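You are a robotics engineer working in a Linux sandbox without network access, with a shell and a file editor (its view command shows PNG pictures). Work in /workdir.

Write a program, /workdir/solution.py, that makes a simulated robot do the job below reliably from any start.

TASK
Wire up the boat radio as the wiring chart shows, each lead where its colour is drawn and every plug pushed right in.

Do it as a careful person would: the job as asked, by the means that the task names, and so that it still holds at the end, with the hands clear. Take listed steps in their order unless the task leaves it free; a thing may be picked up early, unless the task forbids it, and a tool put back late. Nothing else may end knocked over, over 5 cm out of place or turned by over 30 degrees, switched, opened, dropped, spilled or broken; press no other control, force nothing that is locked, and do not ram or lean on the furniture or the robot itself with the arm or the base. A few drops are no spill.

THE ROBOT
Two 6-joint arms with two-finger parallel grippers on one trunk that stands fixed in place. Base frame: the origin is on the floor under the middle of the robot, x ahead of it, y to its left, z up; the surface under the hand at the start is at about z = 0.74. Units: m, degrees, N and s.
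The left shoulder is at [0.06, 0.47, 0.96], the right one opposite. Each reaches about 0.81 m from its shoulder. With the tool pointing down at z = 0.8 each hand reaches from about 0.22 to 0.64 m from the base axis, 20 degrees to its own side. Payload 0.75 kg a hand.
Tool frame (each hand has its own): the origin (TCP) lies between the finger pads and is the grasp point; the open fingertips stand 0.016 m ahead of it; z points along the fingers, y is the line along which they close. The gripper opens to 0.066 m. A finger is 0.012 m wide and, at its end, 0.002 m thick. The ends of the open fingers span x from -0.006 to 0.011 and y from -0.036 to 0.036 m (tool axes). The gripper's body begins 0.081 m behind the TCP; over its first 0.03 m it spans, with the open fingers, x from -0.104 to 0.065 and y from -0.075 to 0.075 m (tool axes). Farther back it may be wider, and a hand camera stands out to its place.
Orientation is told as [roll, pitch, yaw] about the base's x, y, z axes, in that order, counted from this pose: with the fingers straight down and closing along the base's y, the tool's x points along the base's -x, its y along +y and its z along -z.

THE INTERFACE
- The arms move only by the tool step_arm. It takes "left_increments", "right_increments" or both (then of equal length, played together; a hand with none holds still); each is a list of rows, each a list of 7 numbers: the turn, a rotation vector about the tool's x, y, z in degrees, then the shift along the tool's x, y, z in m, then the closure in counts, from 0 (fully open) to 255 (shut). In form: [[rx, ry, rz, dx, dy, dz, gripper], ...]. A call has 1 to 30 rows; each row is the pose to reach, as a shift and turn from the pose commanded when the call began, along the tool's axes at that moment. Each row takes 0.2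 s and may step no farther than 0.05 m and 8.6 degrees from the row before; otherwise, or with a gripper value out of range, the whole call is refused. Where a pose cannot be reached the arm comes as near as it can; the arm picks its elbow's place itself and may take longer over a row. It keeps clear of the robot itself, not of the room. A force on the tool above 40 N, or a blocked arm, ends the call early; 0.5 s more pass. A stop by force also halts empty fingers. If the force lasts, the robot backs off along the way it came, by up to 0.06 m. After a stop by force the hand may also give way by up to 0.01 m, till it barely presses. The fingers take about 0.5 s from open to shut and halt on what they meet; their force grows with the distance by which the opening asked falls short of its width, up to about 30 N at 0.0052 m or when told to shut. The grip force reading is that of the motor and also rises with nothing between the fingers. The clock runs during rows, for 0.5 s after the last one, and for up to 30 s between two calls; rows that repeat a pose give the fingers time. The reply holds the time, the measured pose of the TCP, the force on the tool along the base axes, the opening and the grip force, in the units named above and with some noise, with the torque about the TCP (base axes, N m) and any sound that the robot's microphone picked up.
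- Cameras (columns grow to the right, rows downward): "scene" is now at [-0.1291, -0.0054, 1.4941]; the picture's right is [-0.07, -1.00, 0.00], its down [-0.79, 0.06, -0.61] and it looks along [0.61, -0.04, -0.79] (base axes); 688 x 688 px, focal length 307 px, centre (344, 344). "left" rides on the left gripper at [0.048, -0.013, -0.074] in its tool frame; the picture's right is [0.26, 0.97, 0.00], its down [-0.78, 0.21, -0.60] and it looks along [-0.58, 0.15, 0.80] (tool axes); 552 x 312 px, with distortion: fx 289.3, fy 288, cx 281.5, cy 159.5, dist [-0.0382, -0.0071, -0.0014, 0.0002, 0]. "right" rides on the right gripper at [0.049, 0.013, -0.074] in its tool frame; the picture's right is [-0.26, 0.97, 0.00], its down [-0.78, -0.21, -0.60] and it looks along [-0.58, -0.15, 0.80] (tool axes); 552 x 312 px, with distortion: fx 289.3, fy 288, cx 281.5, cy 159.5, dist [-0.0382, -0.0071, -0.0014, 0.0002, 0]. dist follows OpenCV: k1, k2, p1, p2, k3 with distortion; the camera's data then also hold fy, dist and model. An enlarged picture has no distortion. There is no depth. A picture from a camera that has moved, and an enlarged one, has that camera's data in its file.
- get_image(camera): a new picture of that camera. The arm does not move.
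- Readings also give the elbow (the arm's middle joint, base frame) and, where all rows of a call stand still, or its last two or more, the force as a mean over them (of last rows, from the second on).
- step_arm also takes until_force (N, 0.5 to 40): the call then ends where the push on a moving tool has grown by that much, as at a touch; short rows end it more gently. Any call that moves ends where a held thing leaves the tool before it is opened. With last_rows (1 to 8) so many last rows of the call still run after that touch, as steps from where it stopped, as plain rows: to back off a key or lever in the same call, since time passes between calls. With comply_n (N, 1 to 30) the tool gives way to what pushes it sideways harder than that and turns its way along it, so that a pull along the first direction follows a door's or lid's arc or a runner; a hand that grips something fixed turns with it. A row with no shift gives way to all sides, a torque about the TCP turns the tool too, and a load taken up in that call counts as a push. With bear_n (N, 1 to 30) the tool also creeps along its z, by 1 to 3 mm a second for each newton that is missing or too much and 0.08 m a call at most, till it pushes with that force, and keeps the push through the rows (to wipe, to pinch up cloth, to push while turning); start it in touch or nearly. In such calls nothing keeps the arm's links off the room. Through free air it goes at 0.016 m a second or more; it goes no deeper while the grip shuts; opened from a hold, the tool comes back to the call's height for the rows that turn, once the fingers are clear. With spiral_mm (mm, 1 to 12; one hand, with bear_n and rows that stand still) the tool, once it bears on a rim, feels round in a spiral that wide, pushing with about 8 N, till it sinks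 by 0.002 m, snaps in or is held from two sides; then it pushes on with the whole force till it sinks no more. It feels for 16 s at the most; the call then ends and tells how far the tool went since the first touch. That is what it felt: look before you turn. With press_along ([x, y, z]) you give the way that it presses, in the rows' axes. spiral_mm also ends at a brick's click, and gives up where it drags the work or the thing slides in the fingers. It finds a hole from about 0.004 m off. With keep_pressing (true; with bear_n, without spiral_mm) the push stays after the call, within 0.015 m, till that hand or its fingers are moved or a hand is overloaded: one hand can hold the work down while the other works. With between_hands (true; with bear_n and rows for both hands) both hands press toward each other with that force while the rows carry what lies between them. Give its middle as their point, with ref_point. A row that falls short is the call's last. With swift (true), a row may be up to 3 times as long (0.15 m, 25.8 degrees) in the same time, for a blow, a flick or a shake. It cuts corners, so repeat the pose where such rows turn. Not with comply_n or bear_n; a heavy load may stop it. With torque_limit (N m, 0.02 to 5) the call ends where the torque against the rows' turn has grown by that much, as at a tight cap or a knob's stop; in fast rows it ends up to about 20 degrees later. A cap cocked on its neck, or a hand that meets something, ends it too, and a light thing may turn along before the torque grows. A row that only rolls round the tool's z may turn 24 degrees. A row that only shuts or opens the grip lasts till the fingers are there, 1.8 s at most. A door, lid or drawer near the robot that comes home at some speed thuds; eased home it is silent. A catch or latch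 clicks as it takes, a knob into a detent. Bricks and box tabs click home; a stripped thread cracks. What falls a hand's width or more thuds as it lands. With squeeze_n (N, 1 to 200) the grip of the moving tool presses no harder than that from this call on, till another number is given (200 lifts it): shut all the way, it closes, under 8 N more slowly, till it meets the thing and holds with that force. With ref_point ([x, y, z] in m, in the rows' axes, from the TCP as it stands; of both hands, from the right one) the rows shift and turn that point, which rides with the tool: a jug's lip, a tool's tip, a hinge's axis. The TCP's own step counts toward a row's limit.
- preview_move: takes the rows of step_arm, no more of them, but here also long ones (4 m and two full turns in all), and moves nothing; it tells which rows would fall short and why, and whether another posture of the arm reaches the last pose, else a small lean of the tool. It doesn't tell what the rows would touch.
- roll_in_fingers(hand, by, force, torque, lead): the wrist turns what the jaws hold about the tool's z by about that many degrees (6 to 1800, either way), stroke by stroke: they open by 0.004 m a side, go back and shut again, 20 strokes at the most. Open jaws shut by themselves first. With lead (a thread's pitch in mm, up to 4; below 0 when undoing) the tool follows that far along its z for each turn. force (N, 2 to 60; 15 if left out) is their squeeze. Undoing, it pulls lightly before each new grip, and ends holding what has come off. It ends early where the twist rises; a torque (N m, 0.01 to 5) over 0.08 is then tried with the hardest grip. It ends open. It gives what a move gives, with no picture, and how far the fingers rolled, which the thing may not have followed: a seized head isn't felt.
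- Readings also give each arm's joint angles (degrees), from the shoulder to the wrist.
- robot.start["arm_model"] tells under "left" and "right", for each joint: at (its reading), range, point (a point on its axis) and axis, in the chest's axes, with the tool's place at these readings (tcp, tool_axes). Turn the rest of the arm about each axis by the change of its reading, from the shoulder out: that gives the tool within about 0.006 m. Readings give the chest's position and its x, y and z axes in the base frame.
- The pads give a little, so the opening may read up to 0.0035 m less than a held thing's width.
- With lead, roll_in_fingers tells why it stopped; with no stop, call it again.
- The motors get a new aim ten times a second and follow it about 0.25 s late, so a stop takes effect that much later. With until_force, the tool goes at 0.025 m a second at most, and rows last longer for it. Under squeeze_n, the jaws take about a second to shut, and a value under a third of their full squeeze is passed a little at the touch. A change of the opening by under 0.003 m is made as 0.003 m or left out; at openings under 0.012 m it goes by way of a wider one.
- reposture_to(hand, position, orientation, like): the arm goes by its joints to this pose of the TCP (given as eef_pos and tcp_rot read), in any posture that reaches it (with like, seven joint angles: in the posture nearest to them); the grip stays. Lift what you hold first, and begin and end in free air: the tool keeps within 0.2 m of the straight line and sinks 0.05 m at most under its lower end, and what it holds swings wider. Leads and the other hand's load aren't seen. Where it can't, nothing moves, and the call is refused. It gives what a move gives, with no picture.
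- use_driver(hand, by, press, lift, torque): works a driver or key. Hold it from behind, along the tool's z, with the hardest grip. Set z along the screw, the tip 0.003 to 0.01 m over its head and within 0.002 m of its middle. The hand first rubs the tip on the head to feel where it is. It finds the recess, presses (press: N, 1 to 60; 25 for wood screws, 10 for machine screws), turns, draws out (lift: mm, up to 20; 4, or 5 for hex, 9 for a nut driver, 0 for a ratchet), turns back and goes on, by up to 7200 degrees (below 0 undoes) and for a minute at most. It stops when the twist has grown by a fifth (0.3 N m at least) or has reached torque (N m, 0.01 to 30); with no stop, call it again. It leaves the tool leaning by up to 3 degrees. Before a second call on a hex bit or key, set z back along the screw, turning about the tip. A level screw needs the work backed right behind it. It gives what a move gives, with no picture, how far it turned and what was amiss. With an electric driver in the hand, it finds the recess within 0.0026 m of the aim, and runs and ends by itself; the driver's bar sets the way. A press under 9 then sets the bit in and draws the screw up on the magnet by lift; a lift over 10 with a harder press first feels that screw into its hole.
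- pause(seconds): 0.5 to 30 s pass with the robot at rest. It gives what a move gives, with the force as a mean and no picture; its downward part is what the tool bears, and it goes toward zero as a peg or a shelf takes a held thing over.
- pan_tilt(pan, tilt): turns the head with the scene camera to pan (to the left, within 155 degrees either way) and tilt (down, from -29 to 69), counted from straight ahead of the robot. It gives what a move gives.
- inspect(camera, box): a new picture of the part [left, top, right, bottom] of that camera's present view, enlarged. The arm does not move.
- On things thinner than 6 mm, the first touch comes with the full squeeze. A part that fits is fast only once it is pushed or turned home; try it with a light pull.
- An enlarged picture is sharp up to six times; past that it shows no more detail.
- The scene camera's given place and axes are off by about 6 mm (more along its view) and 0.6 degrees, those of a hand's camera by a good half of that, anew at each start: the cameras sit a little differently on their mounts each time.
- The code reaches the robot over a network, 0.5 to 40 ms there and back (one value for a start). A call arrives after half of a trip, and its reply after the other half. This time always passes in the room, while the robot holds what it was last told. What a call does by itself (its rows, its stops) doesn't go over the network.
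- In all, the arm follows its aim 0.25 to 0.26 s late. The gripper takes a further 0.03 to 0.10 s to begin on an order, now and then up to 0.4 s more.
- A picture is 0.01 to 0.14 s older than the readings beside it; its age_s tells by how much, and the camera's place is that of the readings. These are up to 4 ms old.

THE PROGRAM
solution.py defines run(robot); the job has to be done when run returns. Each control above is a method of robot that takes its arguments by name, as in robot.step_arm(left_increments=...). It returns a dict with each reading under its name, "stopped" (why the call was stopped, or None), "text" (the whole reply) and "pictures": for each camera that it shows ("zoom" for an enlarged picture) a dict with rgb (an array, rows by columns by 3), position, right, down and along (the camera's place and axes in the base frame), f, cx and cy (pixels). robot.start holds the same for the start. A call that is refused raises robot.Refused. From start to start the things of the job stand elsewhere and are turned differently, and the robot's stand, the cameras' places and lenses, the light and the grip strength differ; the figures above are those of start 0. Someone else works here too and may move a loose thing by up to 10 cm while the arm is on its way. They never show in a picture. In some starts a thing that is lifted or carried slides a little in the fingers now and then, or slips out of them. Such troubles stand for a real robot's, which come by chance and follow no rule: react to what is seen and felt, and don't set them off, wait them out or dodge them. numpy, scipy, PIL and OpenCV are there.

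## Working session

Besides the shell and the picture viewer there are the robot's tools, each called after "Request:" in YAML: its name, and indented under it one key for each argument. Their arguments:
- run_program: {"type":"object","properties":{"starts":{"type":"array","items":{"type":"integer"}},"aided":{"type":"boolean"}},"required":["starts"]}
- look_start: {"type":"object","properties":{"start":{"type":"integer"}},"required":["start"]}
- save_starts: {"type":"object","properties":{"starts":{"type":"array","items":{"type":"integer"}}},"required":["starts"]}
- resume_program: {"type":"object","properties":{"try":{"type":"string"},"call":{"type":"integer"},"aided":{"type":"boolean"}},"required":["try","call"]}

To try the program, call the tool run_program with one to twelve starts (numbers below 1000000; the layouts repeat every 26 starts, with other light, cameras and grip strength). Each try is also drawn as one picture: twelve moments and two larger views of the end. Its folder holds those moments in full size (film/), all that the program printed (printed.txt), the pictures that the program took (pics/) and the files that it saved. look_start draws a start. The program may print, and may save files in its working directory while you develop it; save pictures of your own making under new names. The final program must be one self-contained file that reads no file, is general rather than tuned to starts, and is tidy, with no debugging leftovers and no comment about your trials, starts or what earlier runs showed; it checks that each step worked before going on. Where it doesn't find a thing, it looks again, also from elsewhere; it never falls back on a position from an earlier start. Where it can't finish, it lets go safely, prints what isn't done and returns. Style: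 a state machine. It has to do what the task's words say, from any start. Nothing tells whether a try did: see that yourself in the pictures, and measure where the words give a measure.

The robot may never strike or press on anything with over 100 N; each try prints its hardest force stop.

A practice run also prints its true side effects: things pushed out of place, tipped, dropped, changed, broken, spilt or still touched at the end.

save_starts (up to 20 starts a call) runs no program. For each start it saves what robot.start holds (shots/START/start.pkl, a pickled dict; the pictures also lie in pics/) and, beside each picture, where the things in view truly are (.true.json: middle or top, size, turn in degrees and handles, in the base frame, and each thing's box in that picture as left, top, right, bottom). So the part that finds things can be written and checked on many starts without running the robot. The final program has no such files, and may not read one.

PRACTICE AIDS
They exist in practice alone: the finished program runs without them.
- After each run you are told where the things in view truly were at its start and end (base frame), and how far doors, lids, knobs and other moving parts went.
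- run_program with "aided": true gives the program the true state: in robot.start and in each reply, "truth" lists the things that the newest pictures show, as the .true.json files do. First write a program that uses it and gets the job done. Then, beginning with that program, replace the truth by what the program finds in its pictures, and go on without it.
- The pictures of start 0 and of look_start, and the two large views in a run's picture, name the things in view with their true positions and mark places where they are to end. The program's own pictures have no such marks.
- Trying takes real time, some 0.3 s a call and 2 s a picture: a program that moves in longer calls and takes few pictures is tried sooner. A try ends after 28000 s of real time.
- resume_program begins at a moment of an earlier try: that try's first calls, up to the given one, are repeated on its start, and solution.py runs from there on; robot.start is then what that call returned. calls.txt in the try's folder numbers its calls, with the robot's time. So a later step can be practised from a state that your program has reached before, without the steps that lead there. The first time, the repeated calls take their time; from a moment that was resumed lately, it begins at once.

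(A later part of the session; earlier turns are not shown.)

```bash
cd /workdir && ls && wc -l src/*.py && md5sum solution.py && cat mk.sh fin.sh edit.py br2.sh
```

```text
blobs
br.sh
br2.sh
dv.py
edit.py
ev.py
exp.py
exp_faults.py
exp_retry.py
exp_roll.py
exp_stiff.py
fin.sh
lib.py
maps.py
mk.sh
mont.py
mp.py
old
pics
runs
shots
solution.py
src
start0
t1.py
t10.py
t11.py
t12.py
t13.py
t14.py
t15.py
t16.py
t17.py
t18.py
t19.py
t2.py
t20.py
t21.py
t22.py
t23.py
t24.py
t25.py
t26.py
t27.py
t28.py
t29.py
t3.py
t30.py
t31.py
t32.py
t33.py
t34.py
t35.py
t36.py
t37.py
t38.py
t39.py
t4.py
t40.py
t41.py
t42.py
t43.py
t44.py
t5.py
t6.py
t7.py
t8.py
t9.py
unused.py
v
   146 src/a_base.py
   301 src/b_arm.py
   190 src/c_panel.py
   162 src/d_plug.py
   129 src/dev.py
   198 src/e_table.py
    46 src/f_chart.py
   367 src/g_plan.py
   477 src/h_job.py
  2016 total
43c9cfa4a3a0659dbe54039f50e51306  solution.py
#!/bin/bash
cd /workdir; cat src/[a-c]_*.py $(ls src/[d-z]_*.py 2>/dev/null) > lib.py; cat src/dev.py >> lib.py; cat lib.py ${1:-exp.py} > solution.py; python3 -c "import ast;ast.parse(open('solution.py').read())"
#!/bin/bash
cd /workdir; cat src/[a-h]_*.py > solution.py; python3 -c "import solution"; wc solution.py
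def edit(path, *pairs):
    s = open('/workdir/src/' + path).read()
    for a, b in pairs:
        assert s.count(a) == 1, (path, s.count(a), a)
        s = s.replace(a, b)
    open('/workdir/src/' + path, 'w').write(s)
#!/bin/bash
# terse trace: one token per move
cd /workdir; for r in runs/$1*; do echo "== $r"; awk '/ take /{c=($4=="CORD"); col=substr($(5+c),1,1); cost=$(4+c); t="aside"; if (match($0,/-> S[0-9]/)) t=substr($0,RSTART+3,2); if (/RESEAT/) t=t "R"; if (c) t="CORD"; printf " %s:%s%s", $1, col, t; if (cost>=7) printf "(%s)", cost; e=0} /shove 0 N/{e++; if (e>1) printf "+"} /look_closer/{printf " LOOK"} /PRINT/&&!/chart shows/{printf " !!%s", substr($0,index($0,"PRINT")+6,60)} /STOP/{printf " STOP(%s)", substr($0,index($0,"):")+3,48)} /SOUND|SLOW|Error/{printf " %s", $0} /  gaps/{g=substr($0,13)} /  true/{t=substr($0,19); gsub(/\([^)]*\)/,"",t); if (t ~ /[a-z][1-9]/ && t!=lt) printf " [T:%s]", t; lt=t} END{print "\n" g}' $r/trace.txt | sed 's/  */ /g'; done
```

```bash
cd /workdir && cat src/h_job.py
```

```text
# ---------------------------------------------------------------- the job

JAW_GAP = 0.030
CARRY_Z = TABLE_Z + 0.085
HELD_WIDTHS = (0.0115, 0.0178)
ROLLED_WIDTH = 0.0215   # a plug that has rolled in its socket is held across its edges
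PUSHES = (10, 16, 22, 24, 26, 28, 28, 28)
LARGEST_CORRECTION = 0.002
GAP_NOISE, SEATED_GAP, LARGEST_GAP = 0.0005, 0.0004, 0.0015
SWING_ROWS = 6          # one swing of a hanging lead; easing over this long does not set it swinging
MOST_MOVES, MOST_TROUBLES = 50, 80
FAILED_FITS = (ArithmeticError, LookupError, ValueError, cv2.error)     # what a fit to a poor picture may raise
HOLD_DOUBTS = ((0.0012, [0.0015, 0.0003, 0.0015, 0.7, 3, 0.7]), (0.005, [0.002, 0.0003, 0.002, 1, 6, 1]),
               (0.014, [0.006, 0.0003, 0.006, 1, 15, 1]))
SEARCH = 0.003 * np.array([(0, 0), (0, 1), (0, -1), (1, 0), (-1, 0), (1, 1), (-1, 1), (1, -1), (-1, -1),
                           (0, 2), (0, -2)])
HEAD_POSES = ((0, 45), (0, 41), (4, 37), (-4, 33))      # pan and tilt for one look at the sockets after the other
CALIBRATION = {        # beside which socket, how far before and above it; the hand's yaw, pitch and roll
    "left": [(1.5, 0.15, 0.09, 0, 18, 0), (0.3, 0.12, 0.06, 0, 30, 25), (1.5, 0.10, 0.05, -15, 22, 0),
             (2.3, 0.09, 0.04, 22, 30, 0), (3.3, 0.10, 0.04, 0, 30, -20), (4.0, 0.17, 0.05, 0, 30, 0)],
    "right": [(7.3, 0.15, 0.09, 0, 18, 0), (8.6, 0.12, 0.06, 0, 25, 25), (7.6, 0.10, 0.05, 0, 30, -25),
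              (6.3, 0.09, 0.04, -22, 30, 0), (4.5, 0.10, 0.04, 0, 30, 20), (3.5, 0.17, 0.05, 0, 30, 0)]}


class Job:
    """The state machine: each state does one step, checks it and returns the next state."""

    def __init__(self, robot):
        self.robot = robot
        self.arms = {side: Arm(robot, side) for side in SIDES}
        self.wide = self.wiring = self.panel = self.planner = self.table = None
        self.move = self.hold = self.target = self.failed = None
        self.attempts, self.gaps_before_push, self.gaps_after_push = Counter(), {}, {}

    def run(self):
        state = self.clear_view
        while state is not None:
            try:
                state = state()
            except (Trouble, self.robot.Refused, *FAILED_FITS) as trouble:
                print(f"{state.__name__}: {trouble}")
                self.failed = state.__name__
                self.attempts["troubles"] += 1
                state = self.recover if self.attempts["troubles"] <= MOST_TROUBLES else self.report

    # ------------------------------------------------ helpers

    def picture(self, box=None):
        """A picture from the scene camera, or an enlarged part of its view."""
        if box is None:
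            view = View(self.robot.get_image(camera="scene")["pictures"]["scene"])
        else:
            view = View(self.robot.inspect(camera="scene", box=[int(side) for side in box])["pictures"]["zoom"])
        if self.panel is not None:
            view.pose = self.panel.geometry(self.panel.errors)[0] @ self.panel.eye.inverse() @ view.given
        return view

    def enlarged(self, xs, ys, z, count):
        """A row of enlarged pictures that together show a level rectangle of the room."""
        corners = self.wide.project([[x, y, z] for x in xs for y in ys])
        low, high = corners.min(0), corners.max(0)
        side = max((high[0] - low[0]) / count + 8, high[1] - low[1], 116)
        top = (low[1] + high[1] - side) / 2
        lefts = np.linspace(low[0], high[0] - side, count)
        return [self.picture([left, top, left + side, top + side]) for left in lefts]

    def gate(self, arm, tool):
        """A pose above this one from which the hand can swing freely."""
        raised = tool.shifted(max(0.0, CARRY_Z - tool.p[2]) * UP)
        backed = raised.shifted(-max(0.0, self.panel.frame.local(tool.p)[0] + 0.09) * self.panel.frame.R[:, 0])
        gates = (backed, raised, tool.shifted(0.03 * UP))
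        return next((pose for pose in gates if arm.awkwardness(arm.posture(pose)) < 3), tool)

    def travel(self, arm, goal):
        """Goes up, across and down."""
        for pose in (self.gate(arm, arm.tool), self.gate(arm, goal)):
            if np.linalg.norm(pose.p - arm.tool.p) > 0.015 and np.linalg.norm(pose.p - goal.p) > 0.015:
                arm.move(pose)
        arm.move(goal)

    def park(self, arm):
        """Takes an arm out of the scene camera's way; higher each time that the sockets have to be sought again."""
        rest = Pose([0.33, 0.42 * arm.sign, 1.02 + 0.04 * self.attempts["sockets"]], DOWN)
        if np.linalg.norm(rest.p - arm.tool.p) > 0.03:
            (arm.move if self.panel is None else lambda pose: self.travel(arm, pose))(rest)

    def lookout(self, arm, socket, before, above, *angles):
        """A tool pose before a socket, or as little to one side of it as suits the arm; or None."""
        y = np.interp(socket, range(SOCKETS), self.panel.frame.local(self.panel.sockets)[:, 1])
        poses = (self.panel.frame @ Pose([-before, y + aside, above], hand_axes(*angles))
                 for aside in sorted(np.linspace(-0.2, 0.2, 21), key=abs))
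        return next((pose for pose in poses if arm.stretch(pose) < 0.93 and arm.awkwardness(arm.posture(pose)) < 0.5),
                    None)

    def is_holding(self, arm):
        widest = ROLLED_WIDTH if self.move.in_socket else HELD_WIDTHS[1]
        return arm.closure == 255 and HELD_WIDTHS[0] < arm.width < widest

    def sight(self):
        """Finds the plug that is to be taken in the hand's picture; it may lie on a cord or sit in its socket."""
        move, view = self.move, self.move.arm.look()
        if move.in_socket:
            plug, share = fit_plug(view, move.colour, move.plug, [0.001, 0.002, 0.001, 8, 1, 1.5], 0.005)
            return Pose(plug.p, move.plug.R) if share > 0.4 else move.plug
        plug, share = fit_plug(view, move.colour, move.plug, [0.004, 0.004, 0.0003, 0.5, 1, 8], 0.009)
        plug = Pose([*plug.p[:2], PLUG_Z], heading(yaw_of(plug.R)))
        if share < 0.75:
            ray = move.plug.p - self.table.eye
            for rise in (0.003, 0.007):
                guess = move.plug.shifted(ray * rise / ray[2])
                raised, better = fit_plug(view, move.colour, guess, [0.002, 0.002, 0.002, 10, 10, 8], 0.008)
                if better > share + 0.1 and raised.p[2] > PLUG_Z + 0.001:
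                    plug, share = raised, better
        if share < 0.4:
            raise Trouble(f"the {move.colour} plug is not where it was")
        return plug

    def check_grip(self):
        arm = self.move.arm
        if not self.is_holding(arm):
            raise Trouble(f"the {self.move.colour} plug is not in the fingers (they are {arm.width:.4f} m apart)")

    def check_hold(self, view):
        """Finds how the plug sits in the fingers, first near where it sat; tells whether the picture shows it."""
        self.check_grip()
        guess, best = view.tool @ self.hold, 0.0
        shown = not_hidden(self.hold, view.tool.local(view.pose.p))
        for reach, doubt in HOLD_DOUBTS:
            plug, share = fit_plug(view, self.move.colour, guess, doubt, reach, shown)
            if share > max(best + 0.05, 0.6):
                self.hold, best = view.tool.inverse() @ plug, share
            if best > 0.92:
                break
        return best > 0

    def aim_at_socket(self):
        """Sets the pose that the plug is to have in its socket, if the way it is held lets it go in."""
        move = self.move
        strain, roll = self.planner.way_in(move.arm, move.socket, self.hold.inverse())
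        slid = move.grip @ self.hold
        if np.isinf(strain) or abs(slid.p[0]) > 0.008 or slid.p[2] < -0.006 or abs(slid.R[2, 0]) > 0.35:
            raise Trouble(f"the {move.colour} plug sits badly in the fingers")
        self.target = self.planner.seat(move.socket).rolled(roll)

    def laying_grip(self):
        """The tool's pose on the plug for laying it down: as it was meant to be, but higher if the plug hangs lower."""
        slid = self.move.grip @ self.hold
        sunk = -PLUG_HALF[2] - slid.apply(BODY)[:, 2].min()
        return self.move.grip.shifted([-slid.p[0], 0, max(sunk, 0.0)])

    def depth(self):
        """How far the pin is in its socket."""
        return PIN_LENGTH + self.target.local((self.move.arm.tool @ self.hold).p)[0]

    def is_at_socket(self, depth):
        """Whether the plug is in line with its socket with the pin at least this deep."""
        if self.target is None:
            return False
        return self.depth() > depth and np.linalg.norm(self.target.local((self.move.arm.tool @ self.hold).p)[1:]) < 0.02

    def tool_at(self, depth, twist=0.0):
        return self.target.ahead(depth - PIN_LENGTH).rolled(twist) @ self.hold.inverse()

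    def shove(self, depth, forces, rows, twist=0.0):
        """Pushes along the pin, twisting it to and fro so that it cannot wedge; tells whether the arm balked."""
        arm, start = self.move.arm, self.depth()
        parts = np.r_[np.linspace(0, 1, rows + 1)[1:], 1, 1]
        poses = [self.tool_at(start + (depth - start) * part, twist * np.sin(2 * np.pi * part)) for part in parts]
        reply = arm.press(poses, np.outer(np.interp(parts, (0, 0.4), forces), self.target.R[:, 0]))
        self.check_grip()
        return bool(reply["stopped"])

    def bear_on(self, beyond):
        """Pushes harder, step by step, until the plug goes no farther or the fingers slide so far beyond its seat.

        Returns the number of steps that it took.
        """
        arm = self.move.arm
        lever = abs(arm.forward(arm.q, True)[1][:3, 0] @ self.target.R[:, 0])
        pushes = np.minimum(PUSHES, arm.WAIST_TORQUE / max(lever, 0.1))
        for steps, forces in enumerate(zip(pushes, pushes[1:]), 1):
            before = self.depth()
            balked = self.shove(before + 0.002, forces, 8, twist=7)
            stalled = steps > 1 and self.depth() > 0.008 and self.depth() - before < 0.0006
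            if balked or stalled or self.depth() > PIN_LENGTH + beyond:
                break
        return steps

    # ------------------------------------------------ getting ready

    def clear_view(self):
        """Finds each hand's fingers against the table, then takes the arms out of the scene camera's way."""
        for arm in self.arms.values():
            views = [View(self.robot.start["pictures"][arm.side])]
            arm.ask_jaws(OPEN_WIDTH)
            for x, y in ((0.27, 0.27), (0.22, 0.32), (0.30, 0.36)):
                arm.move(Pose([x, y * arm.sign, 0.98], DOWN))
                views.append(arm.look())
                if arm.find_fingers(views):
                    break
            self.park(arm)
        return self.read_chart

    def read_chart(self):
        for pan, tilt in ((0, 45), (0, 30), (10, 36), (-10, 36)):
            self.robot.pan_tilt(pan=pan, tilt=tilt)
            middle = self.picture().project([0.8, 0, TABLE_Z + 0.24])
            for half, shift in ((110, 0), (105, 45), (105, -45), (80, 0), (80, 55), (80, -55), (170, 0)):
                self.wiring = read_chart(self.picture([*(middle + [shift, 0] - half), *(middle + [shift, 0] + half)]))
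                if self.wiring:
                    print("the chart shows, from left to right:", ", ".join(self.wiring))
                    return self.find_sockets
        print("the wiring chart cannot be read")
        return self.report

    def find_sockets(self):
        if self.attempts["sockets"] >= len(HEAD_POSES):
            print("the sockets are not found")
            return self.report
        for arm in self.arms.values():
            self.park(arm)
        self.panel = None
        pan, tilt = HEAD_POSES[self.attempts["sockets"]]
        self.robot.pan_tilt(pan=pan, tilt=tilt)
        self.wide = self.picture()
        views = self.enlarged((0.44, 0.64), (-0.56, 0.56), SOCKET_Z + 0.02, 4)
        frame = find_socket_row(views, Pose([0.53, 0, SOCKET_Z], np.eye(3)), 0.12)[0]
        self.panel = Panel(views, *find_socket_row(views, frame, 0.025), self.arms)
        return self.calibrate

    def calibrate(self):
        for side, arm in self.arms.items():
            used = 0
            for pose in filter(None, (self.lookout(arm, *place) for place in CALIBRATION[side])):
                arm.move(pose)
                used += self.panel.add(arm, arm.look(), 0.015 if used else 0.035)
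            self.park(arm)
            if used < 3:
                raise Trouble(f"the {side} camera does not find the devices")
        self.planner = Planner(self.arms, self.panel, self.wiring)
        return self.survey

    # ------------------------------------------------ one move

    def survey(self):
        self.move = self.hold = self.target = None
        for arm in self.arms.values():
            self.park(arm)
        x = self.panel.frame.p[0]
        views = self.enlarged((x - 0.30, x + 0.03), self.panel.sockets[[-1, 0], 1] + [-0.13, 0.2], PLUG_Z, 3)
        seats = {k: self.planner.seat(k) for k in range(SOCKETS)}
        self.table = Table(views, self.panel, self.wiring, seats, self.gaps_before_push)
        self.gaps_after_push = {**self.table.gaps, **self.gaps_after_push}
        self.attempts["moves"] += 1
        if self.attempts["moves"] > MOST_MOVES:
            return self.report
        lost = [colour for colour, count in self.table.unseen().items() if count == 2 or colour in self.table.begun]
        return self.look_closer if lost or self.attempts["last looks"] else self.choose

    def look_closer(self):
        """Looks for plugs that the scene camera has missed with the hands' cameras."""
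        for arm, y in itertools.product(self.arms.values(), (0.38, 0.13)):
            if self.table.unseen():
                arm.ask_jaws(OPEN_WIDTH)
                arm.move(Pose([self.panel.frame.p[0] - 0.28, y * arm.sign, TABLE_Z + 0.3], DOWN))
                self.table.add_plugs(Table([arm.look([40, 0, 512, 220])], self.panel, self.wiring, {}))
                self.park(arm)
        return self.choose

    def choose(self):
        """A plug that stands well out is pushed in at once, one that is in doubt when all else is done.

        In doubt is one that looks a little out and still moved at its last push, or that has come out since.
        """
        gaps = {k: gap for k, gap in self.table.gaps.items() if self.attempts["reseat", k] < 5}
        urgent = [k for k in gaps if gaps[k] > LARGEST_GAP]
        doubtful = [k for k in gaps if SEATED_GAP < gaps[k] < self.gaps_before_push.get(k, np.inf) - GAP_NOISE
                    or gaps[k] > self.gaps_after_push[k] + GAP_NOISE]
        self.move = None if urgent else self.planner.choose(self.table)
        for k in urgent or doubtful:
            if self.move is None:
                self.attempts["reseat", k] += 1
                self.move = self.planner.reseat(k, gaps[k])
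        if self.move is not None:
            return self.take_cord if self.move.by_cord else self.take
        self.attempts["last looks"] += 1
        return self.survey if len(self.table.gaps) < SOCKETS and self.attempts["last looks"] < 3 else self.report

    def take(self):
        move, arm = self.move, self.move.arm
        arm.ask_jaws(JAW_GAP)
        self.travel(arm, hover_over(move.plug @ move.grip))
        plug = self.sight()
        level = Pose(plug.p, heading(yaw_of(plug.R)))
        landing = level.ahead(move.landing) @ move.grip
        arm.move(landing.shifted(0.022 * UP), within=0.0015)
        arm.move(landing, speed=0.01)
        if move.landing:
            arm.move(level @ move.grip, speed=0.008)
        if arm.tool.p[2] - landing.p[2] > 0.008:
            raise Trouble(f"something keeps the fingers from getting round the {move.colour} plug")
        arm.set_jaws(0)
        pitch = turn([0, -np.degrees(np.arcsin(plug.R[2, 0])), 0])
        self.hold = Pose(arm.tool.local(plug.p) * [1, 0, 1], move.grip.R.T @ pitch)
        self.check_hold(arm.look())
        if move.in_socket:
            self.target = Pose((arm.tool @ self.hold).p, move.plug.R).ahead(max(self.table.gaps[move.socket], 0.0))
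            return self.push_home
        if move.socket is not None:
            self.aim_at_socket()
        return self.draw_out

    def take_cord(self):
        move, arm = self.move, self.move.arm
        self.planner.relays[move.colour] += 1
        arm.ask_jaws(JAW_GAP)
        self.travel(arm, (move.plug @ move.grip).shifted(0.022 * UP))
        arm.move(move.plug.shifted(-0.001 * UP) @ move.grip, speed=0.008, within=0.0015)
        arm.set_jaws(0)
        if not 0.001 < arm.width < HELD_WIDTHS[1]:
            raise Trouble(f"the {move.colour} cord is not in the fingers")
        self.hold = move.grip.inverse()
        return self.lay_down

    def draw_out(self):
        """Slides the plug forward from under a cord that lies across its neck."""
        move = self.move
        for reach in (0.06, 0.045, 0.03) if self.table.is_pinned(move.colour, move.plug) else ():
            plug = move.plug.ahead(reach, 0, 0.012)
            has_room = self.panel.frame.local(plug.apply([PIN_TIP, 0, 0]))[0] < -0.008
            if has_room and self.planner.strain(move.arm, plug @ move.grip) < 3:
                move.arm.move(plug @ move.grip, speed=0.012)
                break
        return self.hoist if move.tail is not None else self.lay_down if move.socket is None else self.line_up

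    def hoist(self):
        """Lifts the lead clear of the others, lets its hanging plug down on a free place and pays out the cord."""
        move, arm = self.move, self.move.arm
        over_tail = self.planner.way_up(arm, move.tail)[1]
        arm.move(self.gate(arm, arm.tool))
        for pose in (self.planner.hoist_pose(self.table, move), over_tail, over_tail.shifted(-0.06 * UP)):
            arm.move(pose, speed=0.028, easing=SWING_ROWS)
            self.check_grip()
        goal = move.spot or self.planner.seat(move.socket).ahead(-STAND_OFF)
        halfway = Pose([*(0.4 * move.tail + 0.6 * goal.p)[:2], TABLE_Z + 0.29], hand_axes(yaw_of(goal.R) / 2, 45))
        if self.planner.strain(arm, halfway) < 3:
            arm.move(halfway)
        return self.lay_down if move.socket is None else self.line_up

    def lay_down(self):
        arm = self.move.arm
        self.planner.relays[self.move.colour] += not self.move.by_cord
        self.planner.laid.append(self.move)
        place = self.move.spot.shifted(0.001 * UP) @ self.laying_grip()
        self.travel(arm, place.shifted(0.02 * UP))
        arm.move(place, speed=0.01)
        return self.let_go

    def line_up(self):
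        """Brings the plug down before its socket and corrects the aim by the print that the hand's camera sees."""
        arm = self.move.arm
        self.travel(arm, self.tool_at(PIN_LENGTH - STAND_OFF).shifted(APPROACH_RISE * UP))
        if not self.check_hold(arm.look()):
            raise Trouble(f"it is not clear how the {self.move.colour} plug sits in the fingers")
        self.aim_at_socket()
        arm.move(self.tool_at(-0.028).shifted(APPROACH_RISE * UP))
        arm.move(self.tool_at(-0.028), speed=0.015)
        view = arm.look()
        self.check_hold(view)
        reckoned = view.pose
        if self.panel.locate(view, 0.008)[0]:
            shift = (reckoned @ view.pose.inverse()).apply(self.target.p) - self.target.p
            self.target = self.target.shifted(shift / max(1.0, np.linalg.norm(shift) / LARGEST_CORRECTION))
        return self.enter

    def enter(self):
        arm, middle = self.move.arm, self.target
        for offset in SEARCH:
            self.target = middle.ahead(0, *offset)
            arm.move(self.tool_at(-0.012), speed=0.01)
            arm.move(self.tool_at(-0.004), speed=0.004, within=0.0008)
            self.shove(0.003, (0, 0), 4)
            self.shove(0.006, (0, 10), 5, twist=4)
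            if self.depth() > 0.0033:
                return self.push_home
        raise Trouble(f"the pin does not find socket {self.move.socket + 1}")

    def push_home(self):
        """Pushes the plug in, then again with a fresh grip, which frees it if it has wedged; a stiff one more often."""
        arm, socket = self.move.arm, self.move.socket
        self.gaps_before_push[socket] = self.table.gaps.get(socket, np.inf)
        self.gaps_after_push.pop(socket, None)
        is_stiff = self.bear_on(0.0012 if self.move.in_socket else 0.0028) > 4
        for _ in range(3 if is_stiff else 1):
            if self.depth() < 0.006:
                break
            arm.set_jaws(JAW_GAP - 0.006)
            arm.move(self.tool_at(PIN_LENGTH - 0.001), speed=0.003, within=0.0015)
            arm.set_jaws(0)
            self.check_grip()
            self.target = Pose((arm.tool @ self.hold).p, self.target.R).ahead(0.001)
            self.bear_on(0.0012)
        return self.let_go

    def let_go(self):
        arm = self.move.arm
        arm.set_jaws(JAW_GAP)
        ways_out = (arm.tool.ahead(0, 0, -0.04), arm.tool.shifted(0.03 * UP))
        arm.move(next((pose for pose in ways_out if arm.posture(pose) is not None), arm.tool), speed=0.02)
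        return self.survey

    # ------------------------------------------------ trouble and the end

    def recover(self):
        """Empties the hand after a step that failed, so that the table can be looked at afresh."""
        if self.planner is None:
            self.attempts["sockets"] += self.wiring is not None
            return self.find_sockets if self.wiring else self.clear_view
        move = self.move
        if move is None:
            return self.survey
        if not any(move is old for old in self.planner.failures):
            self.planner.failures.append(move)
        if self.hold is None or move.arm.closure < 255 or move.arm.width < 0.002 or move.in_socket:
            return self.let_go
        if self.failed == "take":
            return self.put_back if self.is_holding(move.arm) and move.colour in self.table.begun else self.let_go
        if self.failed in ("take_cord", "draw_out", "lower", "let_go") or self.is_at_socket(0.006):
            return self.let_go
        if self.failed == "hoist":
            move.spot = move.plug
            return self.lay_down
        return self.lower if self.failed in ("put_back", "lay_down") else self.put_back

    def put_back(self):
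        """Draws the plug off its socket and finds a place on the table for it."""
        move, arm = self.move, self.move.arm
        if self.is_at_socket(-0.02):
            arm.move(self.tool_at(-0.03), speed=0.01)
        move.spot = move.plug
        places = self.planner.places(self.table, move.colour)
        for _, spot in self.planner.spots(self.table, move.colour, move.plug, places):
            strain, laid = self.planner.way_down(arm, spot, self.laying_grip())
            if strain < 2:
                move.spot = laid
                break
        return self.lay_down

    def lower(self):
        """Sets the plug down where it is, or as near the table as the arm gets."""
        arm = self.move.arm
        for height in np.arange(TABLE_Z + 0.025, arm.tool.p[2], 0.02):
            pose = Pose([*arm.tool.p[:2], height], self.move.plug.R @ self.move.grip.R)
            if self.planner.is_clear(pose) and arm.posture(pose) is not None:
                arm.move(pose, speed=0.015)
                break
        return self.let_go

    def report(self):
        for arm in self.arms.values():
            with suppress(Trouble, self.robot.Refused):
                if arm.closure == 255:
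                    arm.set_jaws(JAW_GAP)
                self.park(arm)
        if self.table is None:
            print("not done: no lead is plugged in")
            return None
        missing = [f"{self.wiring[k]} in socket {k + 1}" for k in range(SOCKETS)
                   if self.table.gaps.get(k, np.inf) > LARGEST_GAP]
        print("not done: " + ", ".join(missing) if missing else "done: all ten plugs are right in")
        return None


def run(robot):
    Job(robot).run()
```

```bash
cd /workdir && cat src/g_plan.py
```

```text
# ---------------------------------------------------------------- what to do next

PLUGGING_LEANS = (30, 25, 35, 20)           # of the fingers from the vertical, toward the pin
DEVICE_TOP = TABLE_Z + 0.128
HOIST_Z = TABLE_Z + CORD_LENGTH + 0.09
STAND_OFF, APPROACH_RISE = 0.09, 0.028
HAND_POINTS = np.array([[x, side * y, z] for side in (-1, 1) for x, y, z in (
    (-0.104, 0.028, -0.09), (-0.104, 0.0, -0.09), (-0.104, 0.028, -0.14), (-0.104, 0.0, -0.14), (-0.05, 0.028, -0.095),
    (-0.022, 0.075, -0.065), (0.022, 0.075, -0.065), (-0.022, 0.075, -0.1), (0.065, 0.025, -0.07),
    (-0.016, 0.042, -0.04), (0.022, 0.042, -0.04), (-0.002, 0.018, 0.016), (0.011, 0.018, 0.016))])


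def grip_on_plug(lean, backward=False):
    """The tool's pose in the plug's frame, the fingers' lowest corner a little above the plug's underside."""
    axes = hand_axes(180 if backward else 0, lean)
    corner = axes @ [0.011, 0, 0.016]
    return Pose([-corner[0] - 0.005 * (-1 if backward else 1), 0, -0.0065 - corner[2]], axes)


def hover_over(tool):
    """From here the hand's camera sees the plug that the tool will take, beyond the fingertips."""
    return tool.ahead(0.0, 0, -0.036)


def trailing(other, place):
    """How a plug comes to lie at a place when its cord runs to the plug `other`."""
    away = place - other.apply([-0.15, 0, 0])
    return Pose(place, heading(0.72 * np.degrees(np.arctan2(away[1], away[0]))))


def outside(polygon, point):
    """How far a point is outside a level polygon; below zero it is inside."""
    return -cv2.pointPolygonTest(polygon, (float(point[0]), float(point[1])), True)


def cheapest(options):
    """Of tuples that begin with their cost, the cheapest."""
    return min(options, key=lambda option: option[0])


@dataclass
class Move:
    """One plug to be taken by one arm with one grip, and put into a socket or else down on a spot.

    With a `tail`, the whole lead is lifted clear on the way and its other plug is let down at that place.
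    With `by_cord`, `plug` is a place on the cord, by which the lead is drawn into the open.
    """
    cost: float
    colour: str
    plug: Pose
    arm: Arm
    grip: Pose
    landing: float = 0.0
    socket: int = None
    spot: Pose = None
    tail: np.ndarray = None
    in_socket: bool = False
    by_cord: bool = False


class Planner:
    """Chooses the next move. A lead is drawn out from the others before it is plugged in, and is finished
    before the next is begun, so that no two cords hook."""

    def __init__(self, arms, panel, wiring):
        self.arms, self.panel, self.wiring = arms, panel, wiring
        self.failures, self.laid, self.relays = [], [], Counter()
        self.ends = panel.frame.local(panel.sockets[[0, -1]])[:, 1]
        self.entries = {(arm, k, lean): self.way_in(arm, k, grip_on_plug(lean))[0] + abs(lean - 30) / 25
                        for arm in arms.values() for k in range(SOCKETS) for lean in PLUGGING_LEANS}
        self.bights = {colour: np.float32(cord_between(*map(self.seat, self.sockets_of(colour)))[:, :2])
                       for colour in COLOURS}
        self.grid = panel.frame.apply([[x, y, PLUG_Z - SOCKET_Z] for x in np.arange(-0.23, -0.08, 0.02)
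                                       for y in np.arange(self.ends[1] - 0.08, self.ends[0] + 0.15, 0.025)])

    def seat(self, socket):
        """The pose of a plug that is right in."""
        return Pose(self.panel.sockets[socket], self.panel.frame.R).ahead(-PLUG_HALF[0])

    def sockets_of(self, colour):
        return [k for k in range(SOCKETS) if self.wiring[k] == colour]

    # ------------------------------------------------ what the arms can do

    def is_clear(self, tool):
        """Whether the hand keeps off the table, the devices, the aerial on the last one and the wall."""
        x, y, z = (self.panel.frame.local(tool.apply(HAND_POINTS)) + SOCKET_Z * UP).T
        first, last = self.ends
        front = np.where(z > SOCKET_Z + 0.02, -0.014, -0.003)
        in_row = (x > front) & (z < DEVICE_TOP) & (y < first + 0.06) & (y > last - 0.045)
        at_aerial = (x > 0.024) & (np.abs(y - last) < 0.025)
        return not (in_row | at_aerial | (y > first + 0.25) | (z < TABLE_Z)).any()

    def strain(self, arm, *tools):
        """How awkward the worst of these tool poses is; infinite if one is out of reach or not clear."""
        worst = 0.0
        for tool in tools:
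            if np.isinf(worst) or not self.is_clear(tool) or arm.stretch(tool) > 0.975:
                return np.inf
            worst = max(worst, arm.awkwardness(arm.posture(tool)) + max(0.0, arm.stretch(tool) - 0.95) * 30)
        return worst

    def strain_to_take(self, arm, tool):
        return self.strain(arm, tool, hover_over(tool))

    def way_in(self, arm, socket, grip):
        """The least strain for putting a plug held so into a socket, and the plug's roll for it."""
        best = np.inf, 0
        if self.panel.sockets[socket][1] * arm.sign > -0.05:
            for roll in sorted(range(-30, 31, 6), key=abs):
                plug = self.seat(socket).rolled(roll)
                if abs(roll) / 25 < best[0]:
                    approach = plug.ahead(-STAND_OFF).shifted(APPROACH_RISE * UP)
                    strain = self.strain(arm, plug.ahead(0.001) @ grip, approach @ grip)
                    best = cheapest([best, (strain + abs(roll) / 25, roll)])
        return best

    def way_down(self, arm, spot, grip):
        """The least strain for laying a plug held so on a spot, and the plug's pose for it."""
        poses = [(abs(yaw) / 70, Pose(spot.p, heading(yaw) @ spot.R)) for yaw in (0, -30, 30, -60, 60)]
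        return cheapest((cost + self.strain_to_take(arm, pose @ grip), pose) for cost, pose in poses)

    def way_up(self, arm, place):
        """The least strain for letting a lead hang over a place, and the tool's pose for it."""
        outward = np.degrees(np.arctan2(*(place - arm.points[1])[1::-1]))
        best = np.inf, None
        for extra, share, lean in ((0.0, 0.0, 60), (0.1, 0.0, 45), (0.2, 0.3, 68), (0.4, 0.6, 78)):
            if extra < best[0]:
                yaw = share * outward
                tool = Pose([*place[:2], HOIST_Z] + heading(yaw) @ [0.045, 0, 0], hand_axes(yaw, lean))
                best = cheapest([best, (extra + self.strain(arm, tool), tool)])
        return best

    def hoist_pose(self, table, move):
        """A tool pose that lifts a lead from over its middle, but does not drag its other plug under a hanging cord."""
        other = self.other_end(table, move.colour, move.plug).p

        def cost(place):
            dragged = np.linspace(other, place, 7)[1:]
            nearness = [max(0.0, 0.06 - outside(self.bights[name], point)) for name in table.begun for point in dragged]
            return apart(place, (other + move.plug.p) / 2) + 2 * (sum(nearness) + self.toward_edge(place))

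        for strain, tool in (self.way_up(move.arm, place) for place in sorted(self.grid, key=cost)):
            if strain < 1.5:
                return tool
        raise Trouble(f"the {move.arm.side} arm cannot lift a lead high enough")

    def onward(self, spot, sockets, limit):
        """The least strain for taking a plug from a spot into one of these sockets; infinite if over limit."""
        best = np.inf
        for arm, lean in itertools.product(self.arms.values(), PLUGGING_LEANS):
            entry = min(self.entries[arm, k, lean] for k in sockets)
            if entry < min(best, limit):
                best = min(best, entry + self.strain_to_take(arm, spot @ grip_on_plug(lean)))
        return best

    # ------------------------------------------------ the table

    def toward_edge(self, places):
        """How far places lie within the strip along the table's front edge."""
        return np.maximum(0.0, -0.19 - self.panel.frame.local(places)[..., 0])

    def places(self, table, colour, keep_off=None):
        """Places on the table, each with a cost for being near another lead or near the table's edge.

        `keep_off` adds, for some colours, a cost for being where that lead will hang when it is plugged in.
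        """
        room = table.lookup(table.room(colour), self.grid)
        costs = 5 * np.clip((0.06 - room) / 0.05, 0, 1) + 25 * self.toward_edge(self.grid)
        for other, cost in (keep_off or {}).items():
            costs += cost * np.clip([(0.05 - outside(self.bights[other], place)) / 0.025 for place in self.grid], 0, 1)
        return list(zip(costs, self.grid))

    def draping(self, table, colour, place, other):
        """The cost of a plug at a place being tipped up as its cord runs over a hanging one to the plug `other`."""
        way = other.apply([-0.08, 0, 0]) - place
        neck = place + np.outer((0.05, 0.09), way) / max(np.linalg.norm(way), 0.09)
        hanging = [self.bights[name] for name in table.begun - {colour}]
        return 1.5 * sum(any(outside(bight, point) < 0.005 for bight in hanging) for point in neck)

    def other_end(self, table, colour, plug):
        ends = [self.seat(k) for k in self.sockets_of(colour) if k in table.gaps]
        return (ends + [other for other in table.plugs_of(colour) if other is not plug] + [plug])[0]

    def access(self, table, colour, plug):
        """The cost of getting the fingers round a plug, and where along it they best come down."""
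        taken = {along: table.obstruction(plug, along) for along in (0.0, -0.008, 0.008, -0.016, 0.016, -0.024, 0.024)
                 if self.panel.frame.local(plug.apply([along, 0, 0]))[0] < -0.02}
        landing = min(taken, key=lambda along: taken[along] + abs(along) * 4, default=0.0)
        cost = 8 * taken.get(0.0, 0.0) + 12 * taken.get(landing, 0.0) + 12 * table.cover(colour, plug)
        return cost + 4 * table.is_pinned(colour, plug) + 12 * table.is_flanked(colour, plug), landing

    def barring(self, colour, later):
        """The cost of a lead's cord hanging across sockets that later leads need; a taut one hangs high."""
        first, last = self.sockets_of(colour)
        taut = max(0.0, apart(*self.panel.sockets[[first, last]]) - 0.2)
        return 12 * taut * sum(self.wiring[k] in later for k in range(first + 1, last))

    def in_the_way(self, table, colour):
        """The leads, not yet begun, with a plug that would end up under or behind this one's cord."""
        return {other for other, plug in table.loose if other != colour and other not in table.begun
                and min(outside(self.bights[colour], plug.apply([x, 0, 0])) for x in (0.01, -0.03)) < 0.015}

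    def order(self, table):
        """The unfinished leads, the best to do next first: those on top and with few others in their way."""
        leads = {self.wiring[k] for k in range(SOCKETS) if k not in table.gaps}
        on_top = {colour: table.lying_on(colour) for colour in leads}
        in_the_way = {colour: self.in_the_way(table, colour) for colour in leads}

        def outlook(first, waiting):
            later = waiting - {first}
            return (2.0 * len((on_top[first] | in_the_way[first]) & later) + len(on_top[first] & later)
                    + self.barring(first, later) + min((outlook(colour, later) for colour in later), default=0.0))

        def cost(colour):
            access = min([self.access(table, colour, plug)[0] for plug in table.plugs_of(colour)] + [8.0])
            failures = sum(move.colour == colour for move in self.failures)
            return access + outlook(colour, leads) - 30 * (colour in table.begun) + failures ** 2 / 2

        return sorted(sorted(leads), key=cost)

    # ------------------------------------------------ moves

    def choose(self, table):
        """The best next move, or None if there is none."""
        for colour in self.order(table):
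            if move := self.best_move(table, colour):
                return move if colour in table.begun or move.by_cord else self.make_way(table, move) or move
        return None

    def make_way(self, table, move):
        """A move that first lays aside a lead that lies on this one or in its way, the topmost first; or None."""
        def movable(colours):
            return sorted(colour for colour in colours - table.begun if self.relays[colour] < 2)

        blockers = table.lying_on(move.colour)
        if move.socket is not None:
            blockers |= self.in_the_way(table, move.colour)
        for blocker in movable(blockers):
            pile = [blocker]
            while above := movable(table.lying_on(pile[-1]) - set(pile)):
                pile.append(above[0])
            if aside := self.best_move(table, pile[-1], make_way_for=move.colour):
                return aside
        return None

    def best_move(self, table, colour, make_way_for=None):
        """The cheapest move that gets on with a lead, or that lays it aside for another; None if there is none."""
        keep_off = {other: 4.0 if other == make_way_for else 1.0 for other in set(COLOURS) - {colour}}
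        ways = [] if make_way_for else [(self.to_socket, 0.0)]
        ways.append((partial(self.to_spot, keep_off=keep_off), 3.0 + 1.5 * self.relays[colour]))
        best, limit = None, 20.0 if make_way_for else 60.0
        for (way, extra), plug in itertools.product(ways, table.plugs_of(colour)):
            access, landing = self.access(table, colour, plug)
            if move := way(table, colour, plug, limit - access - extra):
                best = replace(move, cost=move.cost + access + extra, landing=landing)
                limit = best.cost
        return self.by_cord(table, colour, limit, keep_off) or best

    def grasp(self, colour, plug, arm, grip, extra):
        """The move that takes a plug so; it costs the more, the more often much the same move has failed."""
        setbacks = sum(1.0 + 2.0 * (np.allclose(old.grip.R, grip.R) and old.arm is arm) for old in self.failures
                       if old.colour == colour and apart(old.plug.p, plug.p) < 0.02)
        return Move(self.strain_to_take(arm, plug @ grip) + setbacks + extra, colour, plug, arm, grip)

    def tail_for(self, table, move, places, held, side, sockets=()):
        """The cost and the place for letting a lead's hanging plug down to one side of where the held one goes."""
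        options = [(cost + 12 * abs(apart(place, held.p) - 0.29) + self.draping(table, move.colour, place, held), place)
                   for cost, place in places if 0.2 < apart(place, held.p) < 0.35 and (place - held.p)[1] * side > 0.12]
        best = np.inf, None
        for cost, place in sorted(options, key=lambda option: option[0]):
            if cost < best[0] and (cost := cost + self.way_up(move.arm, place)[0]) < best[0]:
                cost += min(self.onward(trailing(held, place), sockets, best[0] - cost), 6.0) if sockets else 0.0
                best = cheapest([best, (cost, place)])
        return best

    def to_socket(self, table, colour, plug, limit):
        """The cheapest move under limit that takes a plug straight into a socket, or None."""
        free = [k for k in self.sockets_of(colour) if k not in table.gaps]
        best = None
        for arm, socket in itertools.product(self.arms.values(), free):
            moves = [self.grasp(colour, plug, arm, grip_on_plug(lean), self.entries[arm, socket, lean])
                     for lean in PLUGGING_LEANS if self.entries[arm, socket, lean] < limit]
            move = min(moves, key=lambda move: move.cost, default=None)
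            if move and move.cost < limit and len(free) == 2:
                other = sum(free) - socket
                cost, move.tail = self.tail_for(table, move, self.places(table, colour), self.seat(socket),
                                                np.sign(socket - other), [other])
                move.cost += cost
            if move and move.cost < limit:
                best, limit = replace(move, socket=socket), move.cost
        return best

    def spots(self, table, colour, plug, places, lifted=False):
        """Poses for a plug to wait at, turned as its cord will turn it; with costs, the cheapest first."""
        other = self.other_end(table, colour, plug)
        sockets = [self.seat(k).p for k in self.sockets_of(colour) if k not in table.gaps]
        found = []
        for cost, place in places:
            cost += 3 * min((apart(place, socket) for socket in sockets), default=0.0)
            if lifted:
                found += [(cost, Pose(place, heading(yaw))) for yaw in (-55, 55)]
            elif apart(place, other.p) < CORD_LENGTH - 0.03:
                cramped = np.clip((0.14 - apart(place, other.apply([-0.15, 0, 0]))) / 0.08, 0, 1)
                cost += 3 * cramped + self.draping(table, colour, place, other) + apart(place, plug.p)
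                found.append((cost, trailing(other, place)))
        return sorted(found, key=lambda option: option[0])

    def to_spot(self, table, colour, plug, limit, keep_off):
        """The cheapest move under limit that lays a plug where an arm can take it into a socket, or None."""
        free = [k for k in self.sockets_of(colour) if k not in table.gaps]
        grips = [(grip_on_plug(lean), abs(lean - 20) / 40) for lean in (40, 30, 20, 15, 10, 5, 0)]
        if len(free) < 2:
            grips += [(grip_on_plug(lean, True), 0.8) for lean in (25, 10, 0)]
        takes = [self.grasp(colour, plug, arm, *grip) for arm in self.arms.values() for grip in grips if limit > 0]
        takes = sorted((take for take in takes if take.cost < limit), key=lambda take: take.cost)
        best, places = None, self.places(table, colour, keep_off if len(free) == 2 else None)
        for cost, spot in self.spots(table, colour, plug, places, len(free) == 2) if takes else []:
            if cost + takes[0].cost > limit:
                break
            cost += 3 * (apart(spot.p, plug.p) < 0.05)
            cost += sum(old.colour == colour and apart(old.spot.p, spot.p) < 0.06 for old in self.laid)
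            cost += self.onward(spot, free, limit - cost - takes[0].cost)
            for take in (take for take in takes if cost + take.cost < limit):
                strain, laid = self.way_down(take.arm, spot, take.grip)
                move = replace(take, cost=cost + take.cost + strain, spot=laid)
                if move.cost < limit and len(free) == 2:
                    tail_cost, move.tail = self.tail_for(table, move, places, spot, -np.sign(yaw_of(spot.R)))
                    move.cost += 0.8 * tail_cost
                if move.cost < limit:
                    best, limit = move, move.cost
        return best

    def by_cord(self, table, colour, limit, keep_off):
        """The cheapest move under limit that draws a lead by its cord, for plugs out of sight or reach; or None."""
        extra, best = 11.0 + 2.0 * self.relays[colour], None
        if extra > limit or self.relays[colour] > 7:
            return None
        seats = [self.seat(k).p for k in self.sockets_of(colour) if k in table.gaps]
        holds = [hold for hold in table.along_cord(colour) if all(apart(hold.p, seat) > 0.12 for seat in seats)]
        places = [(cost + 20 * abs(self.panel.frame.local(place)[0] + 0.16), place)
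                  for cost, place in self.places(table, colour, None if seats else keep_off)]
        for hold, backward, arm, lean in itertools.product(holds, (False, True), self.arms.values(), (10, 30)):
            slack = min([apart(hold.p, plug.p) for plug in table.plugs_of(colour)]
                        or [CORD_LENGTH - apart(hold.p, seat) for seat in seats] or [0.0])
            take = self.grasp(colour, hold, arm, grip_on_plug(lean, backward), extra + 12 * slack)
            if take.cost < limit:
                options = [(cost + 20 * abs(apart(place, hold.p) - 0.12), place) for cost, place in places
                           if all(apart(place, seat) < apart(hold.p, seat) + 0.03 for seat in seats)]
                for cost, place in sorted(options, key=lambda option: option[0])[:8]:
                    if take.cost + cost < limit:
                        strain, laid = self.way_down(arm, Pose(place, hold.R), take.grip)
                        if take.cost + cost + strain < limit:
                            best = replace(take, cost=take.cost + cost + strain, spot=laid, by_cord=True)
                            limit = best.cost
        return best

    def reseat(self, socket, gap):
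        """The move that takes hold of a plug in its socket to push it home, or None."""
        plug = self.seat(socket).ahead(-max(gap, 0.0))
        colour = self.wiring[socket]
        moves = [self.grasp(colour, plug, arm, grip_on_plug(lean), abs(lean - 30) / 25 - arm.sign * plug.p[1])
                 for arm in self.arms.values() for lean in range(10, 50, 5)]
        best = min(moves, key=lambda move: move.cost)
        return replace(best, socket=socket, in_socket=True) if np.isfinite(best.cost) else None
```

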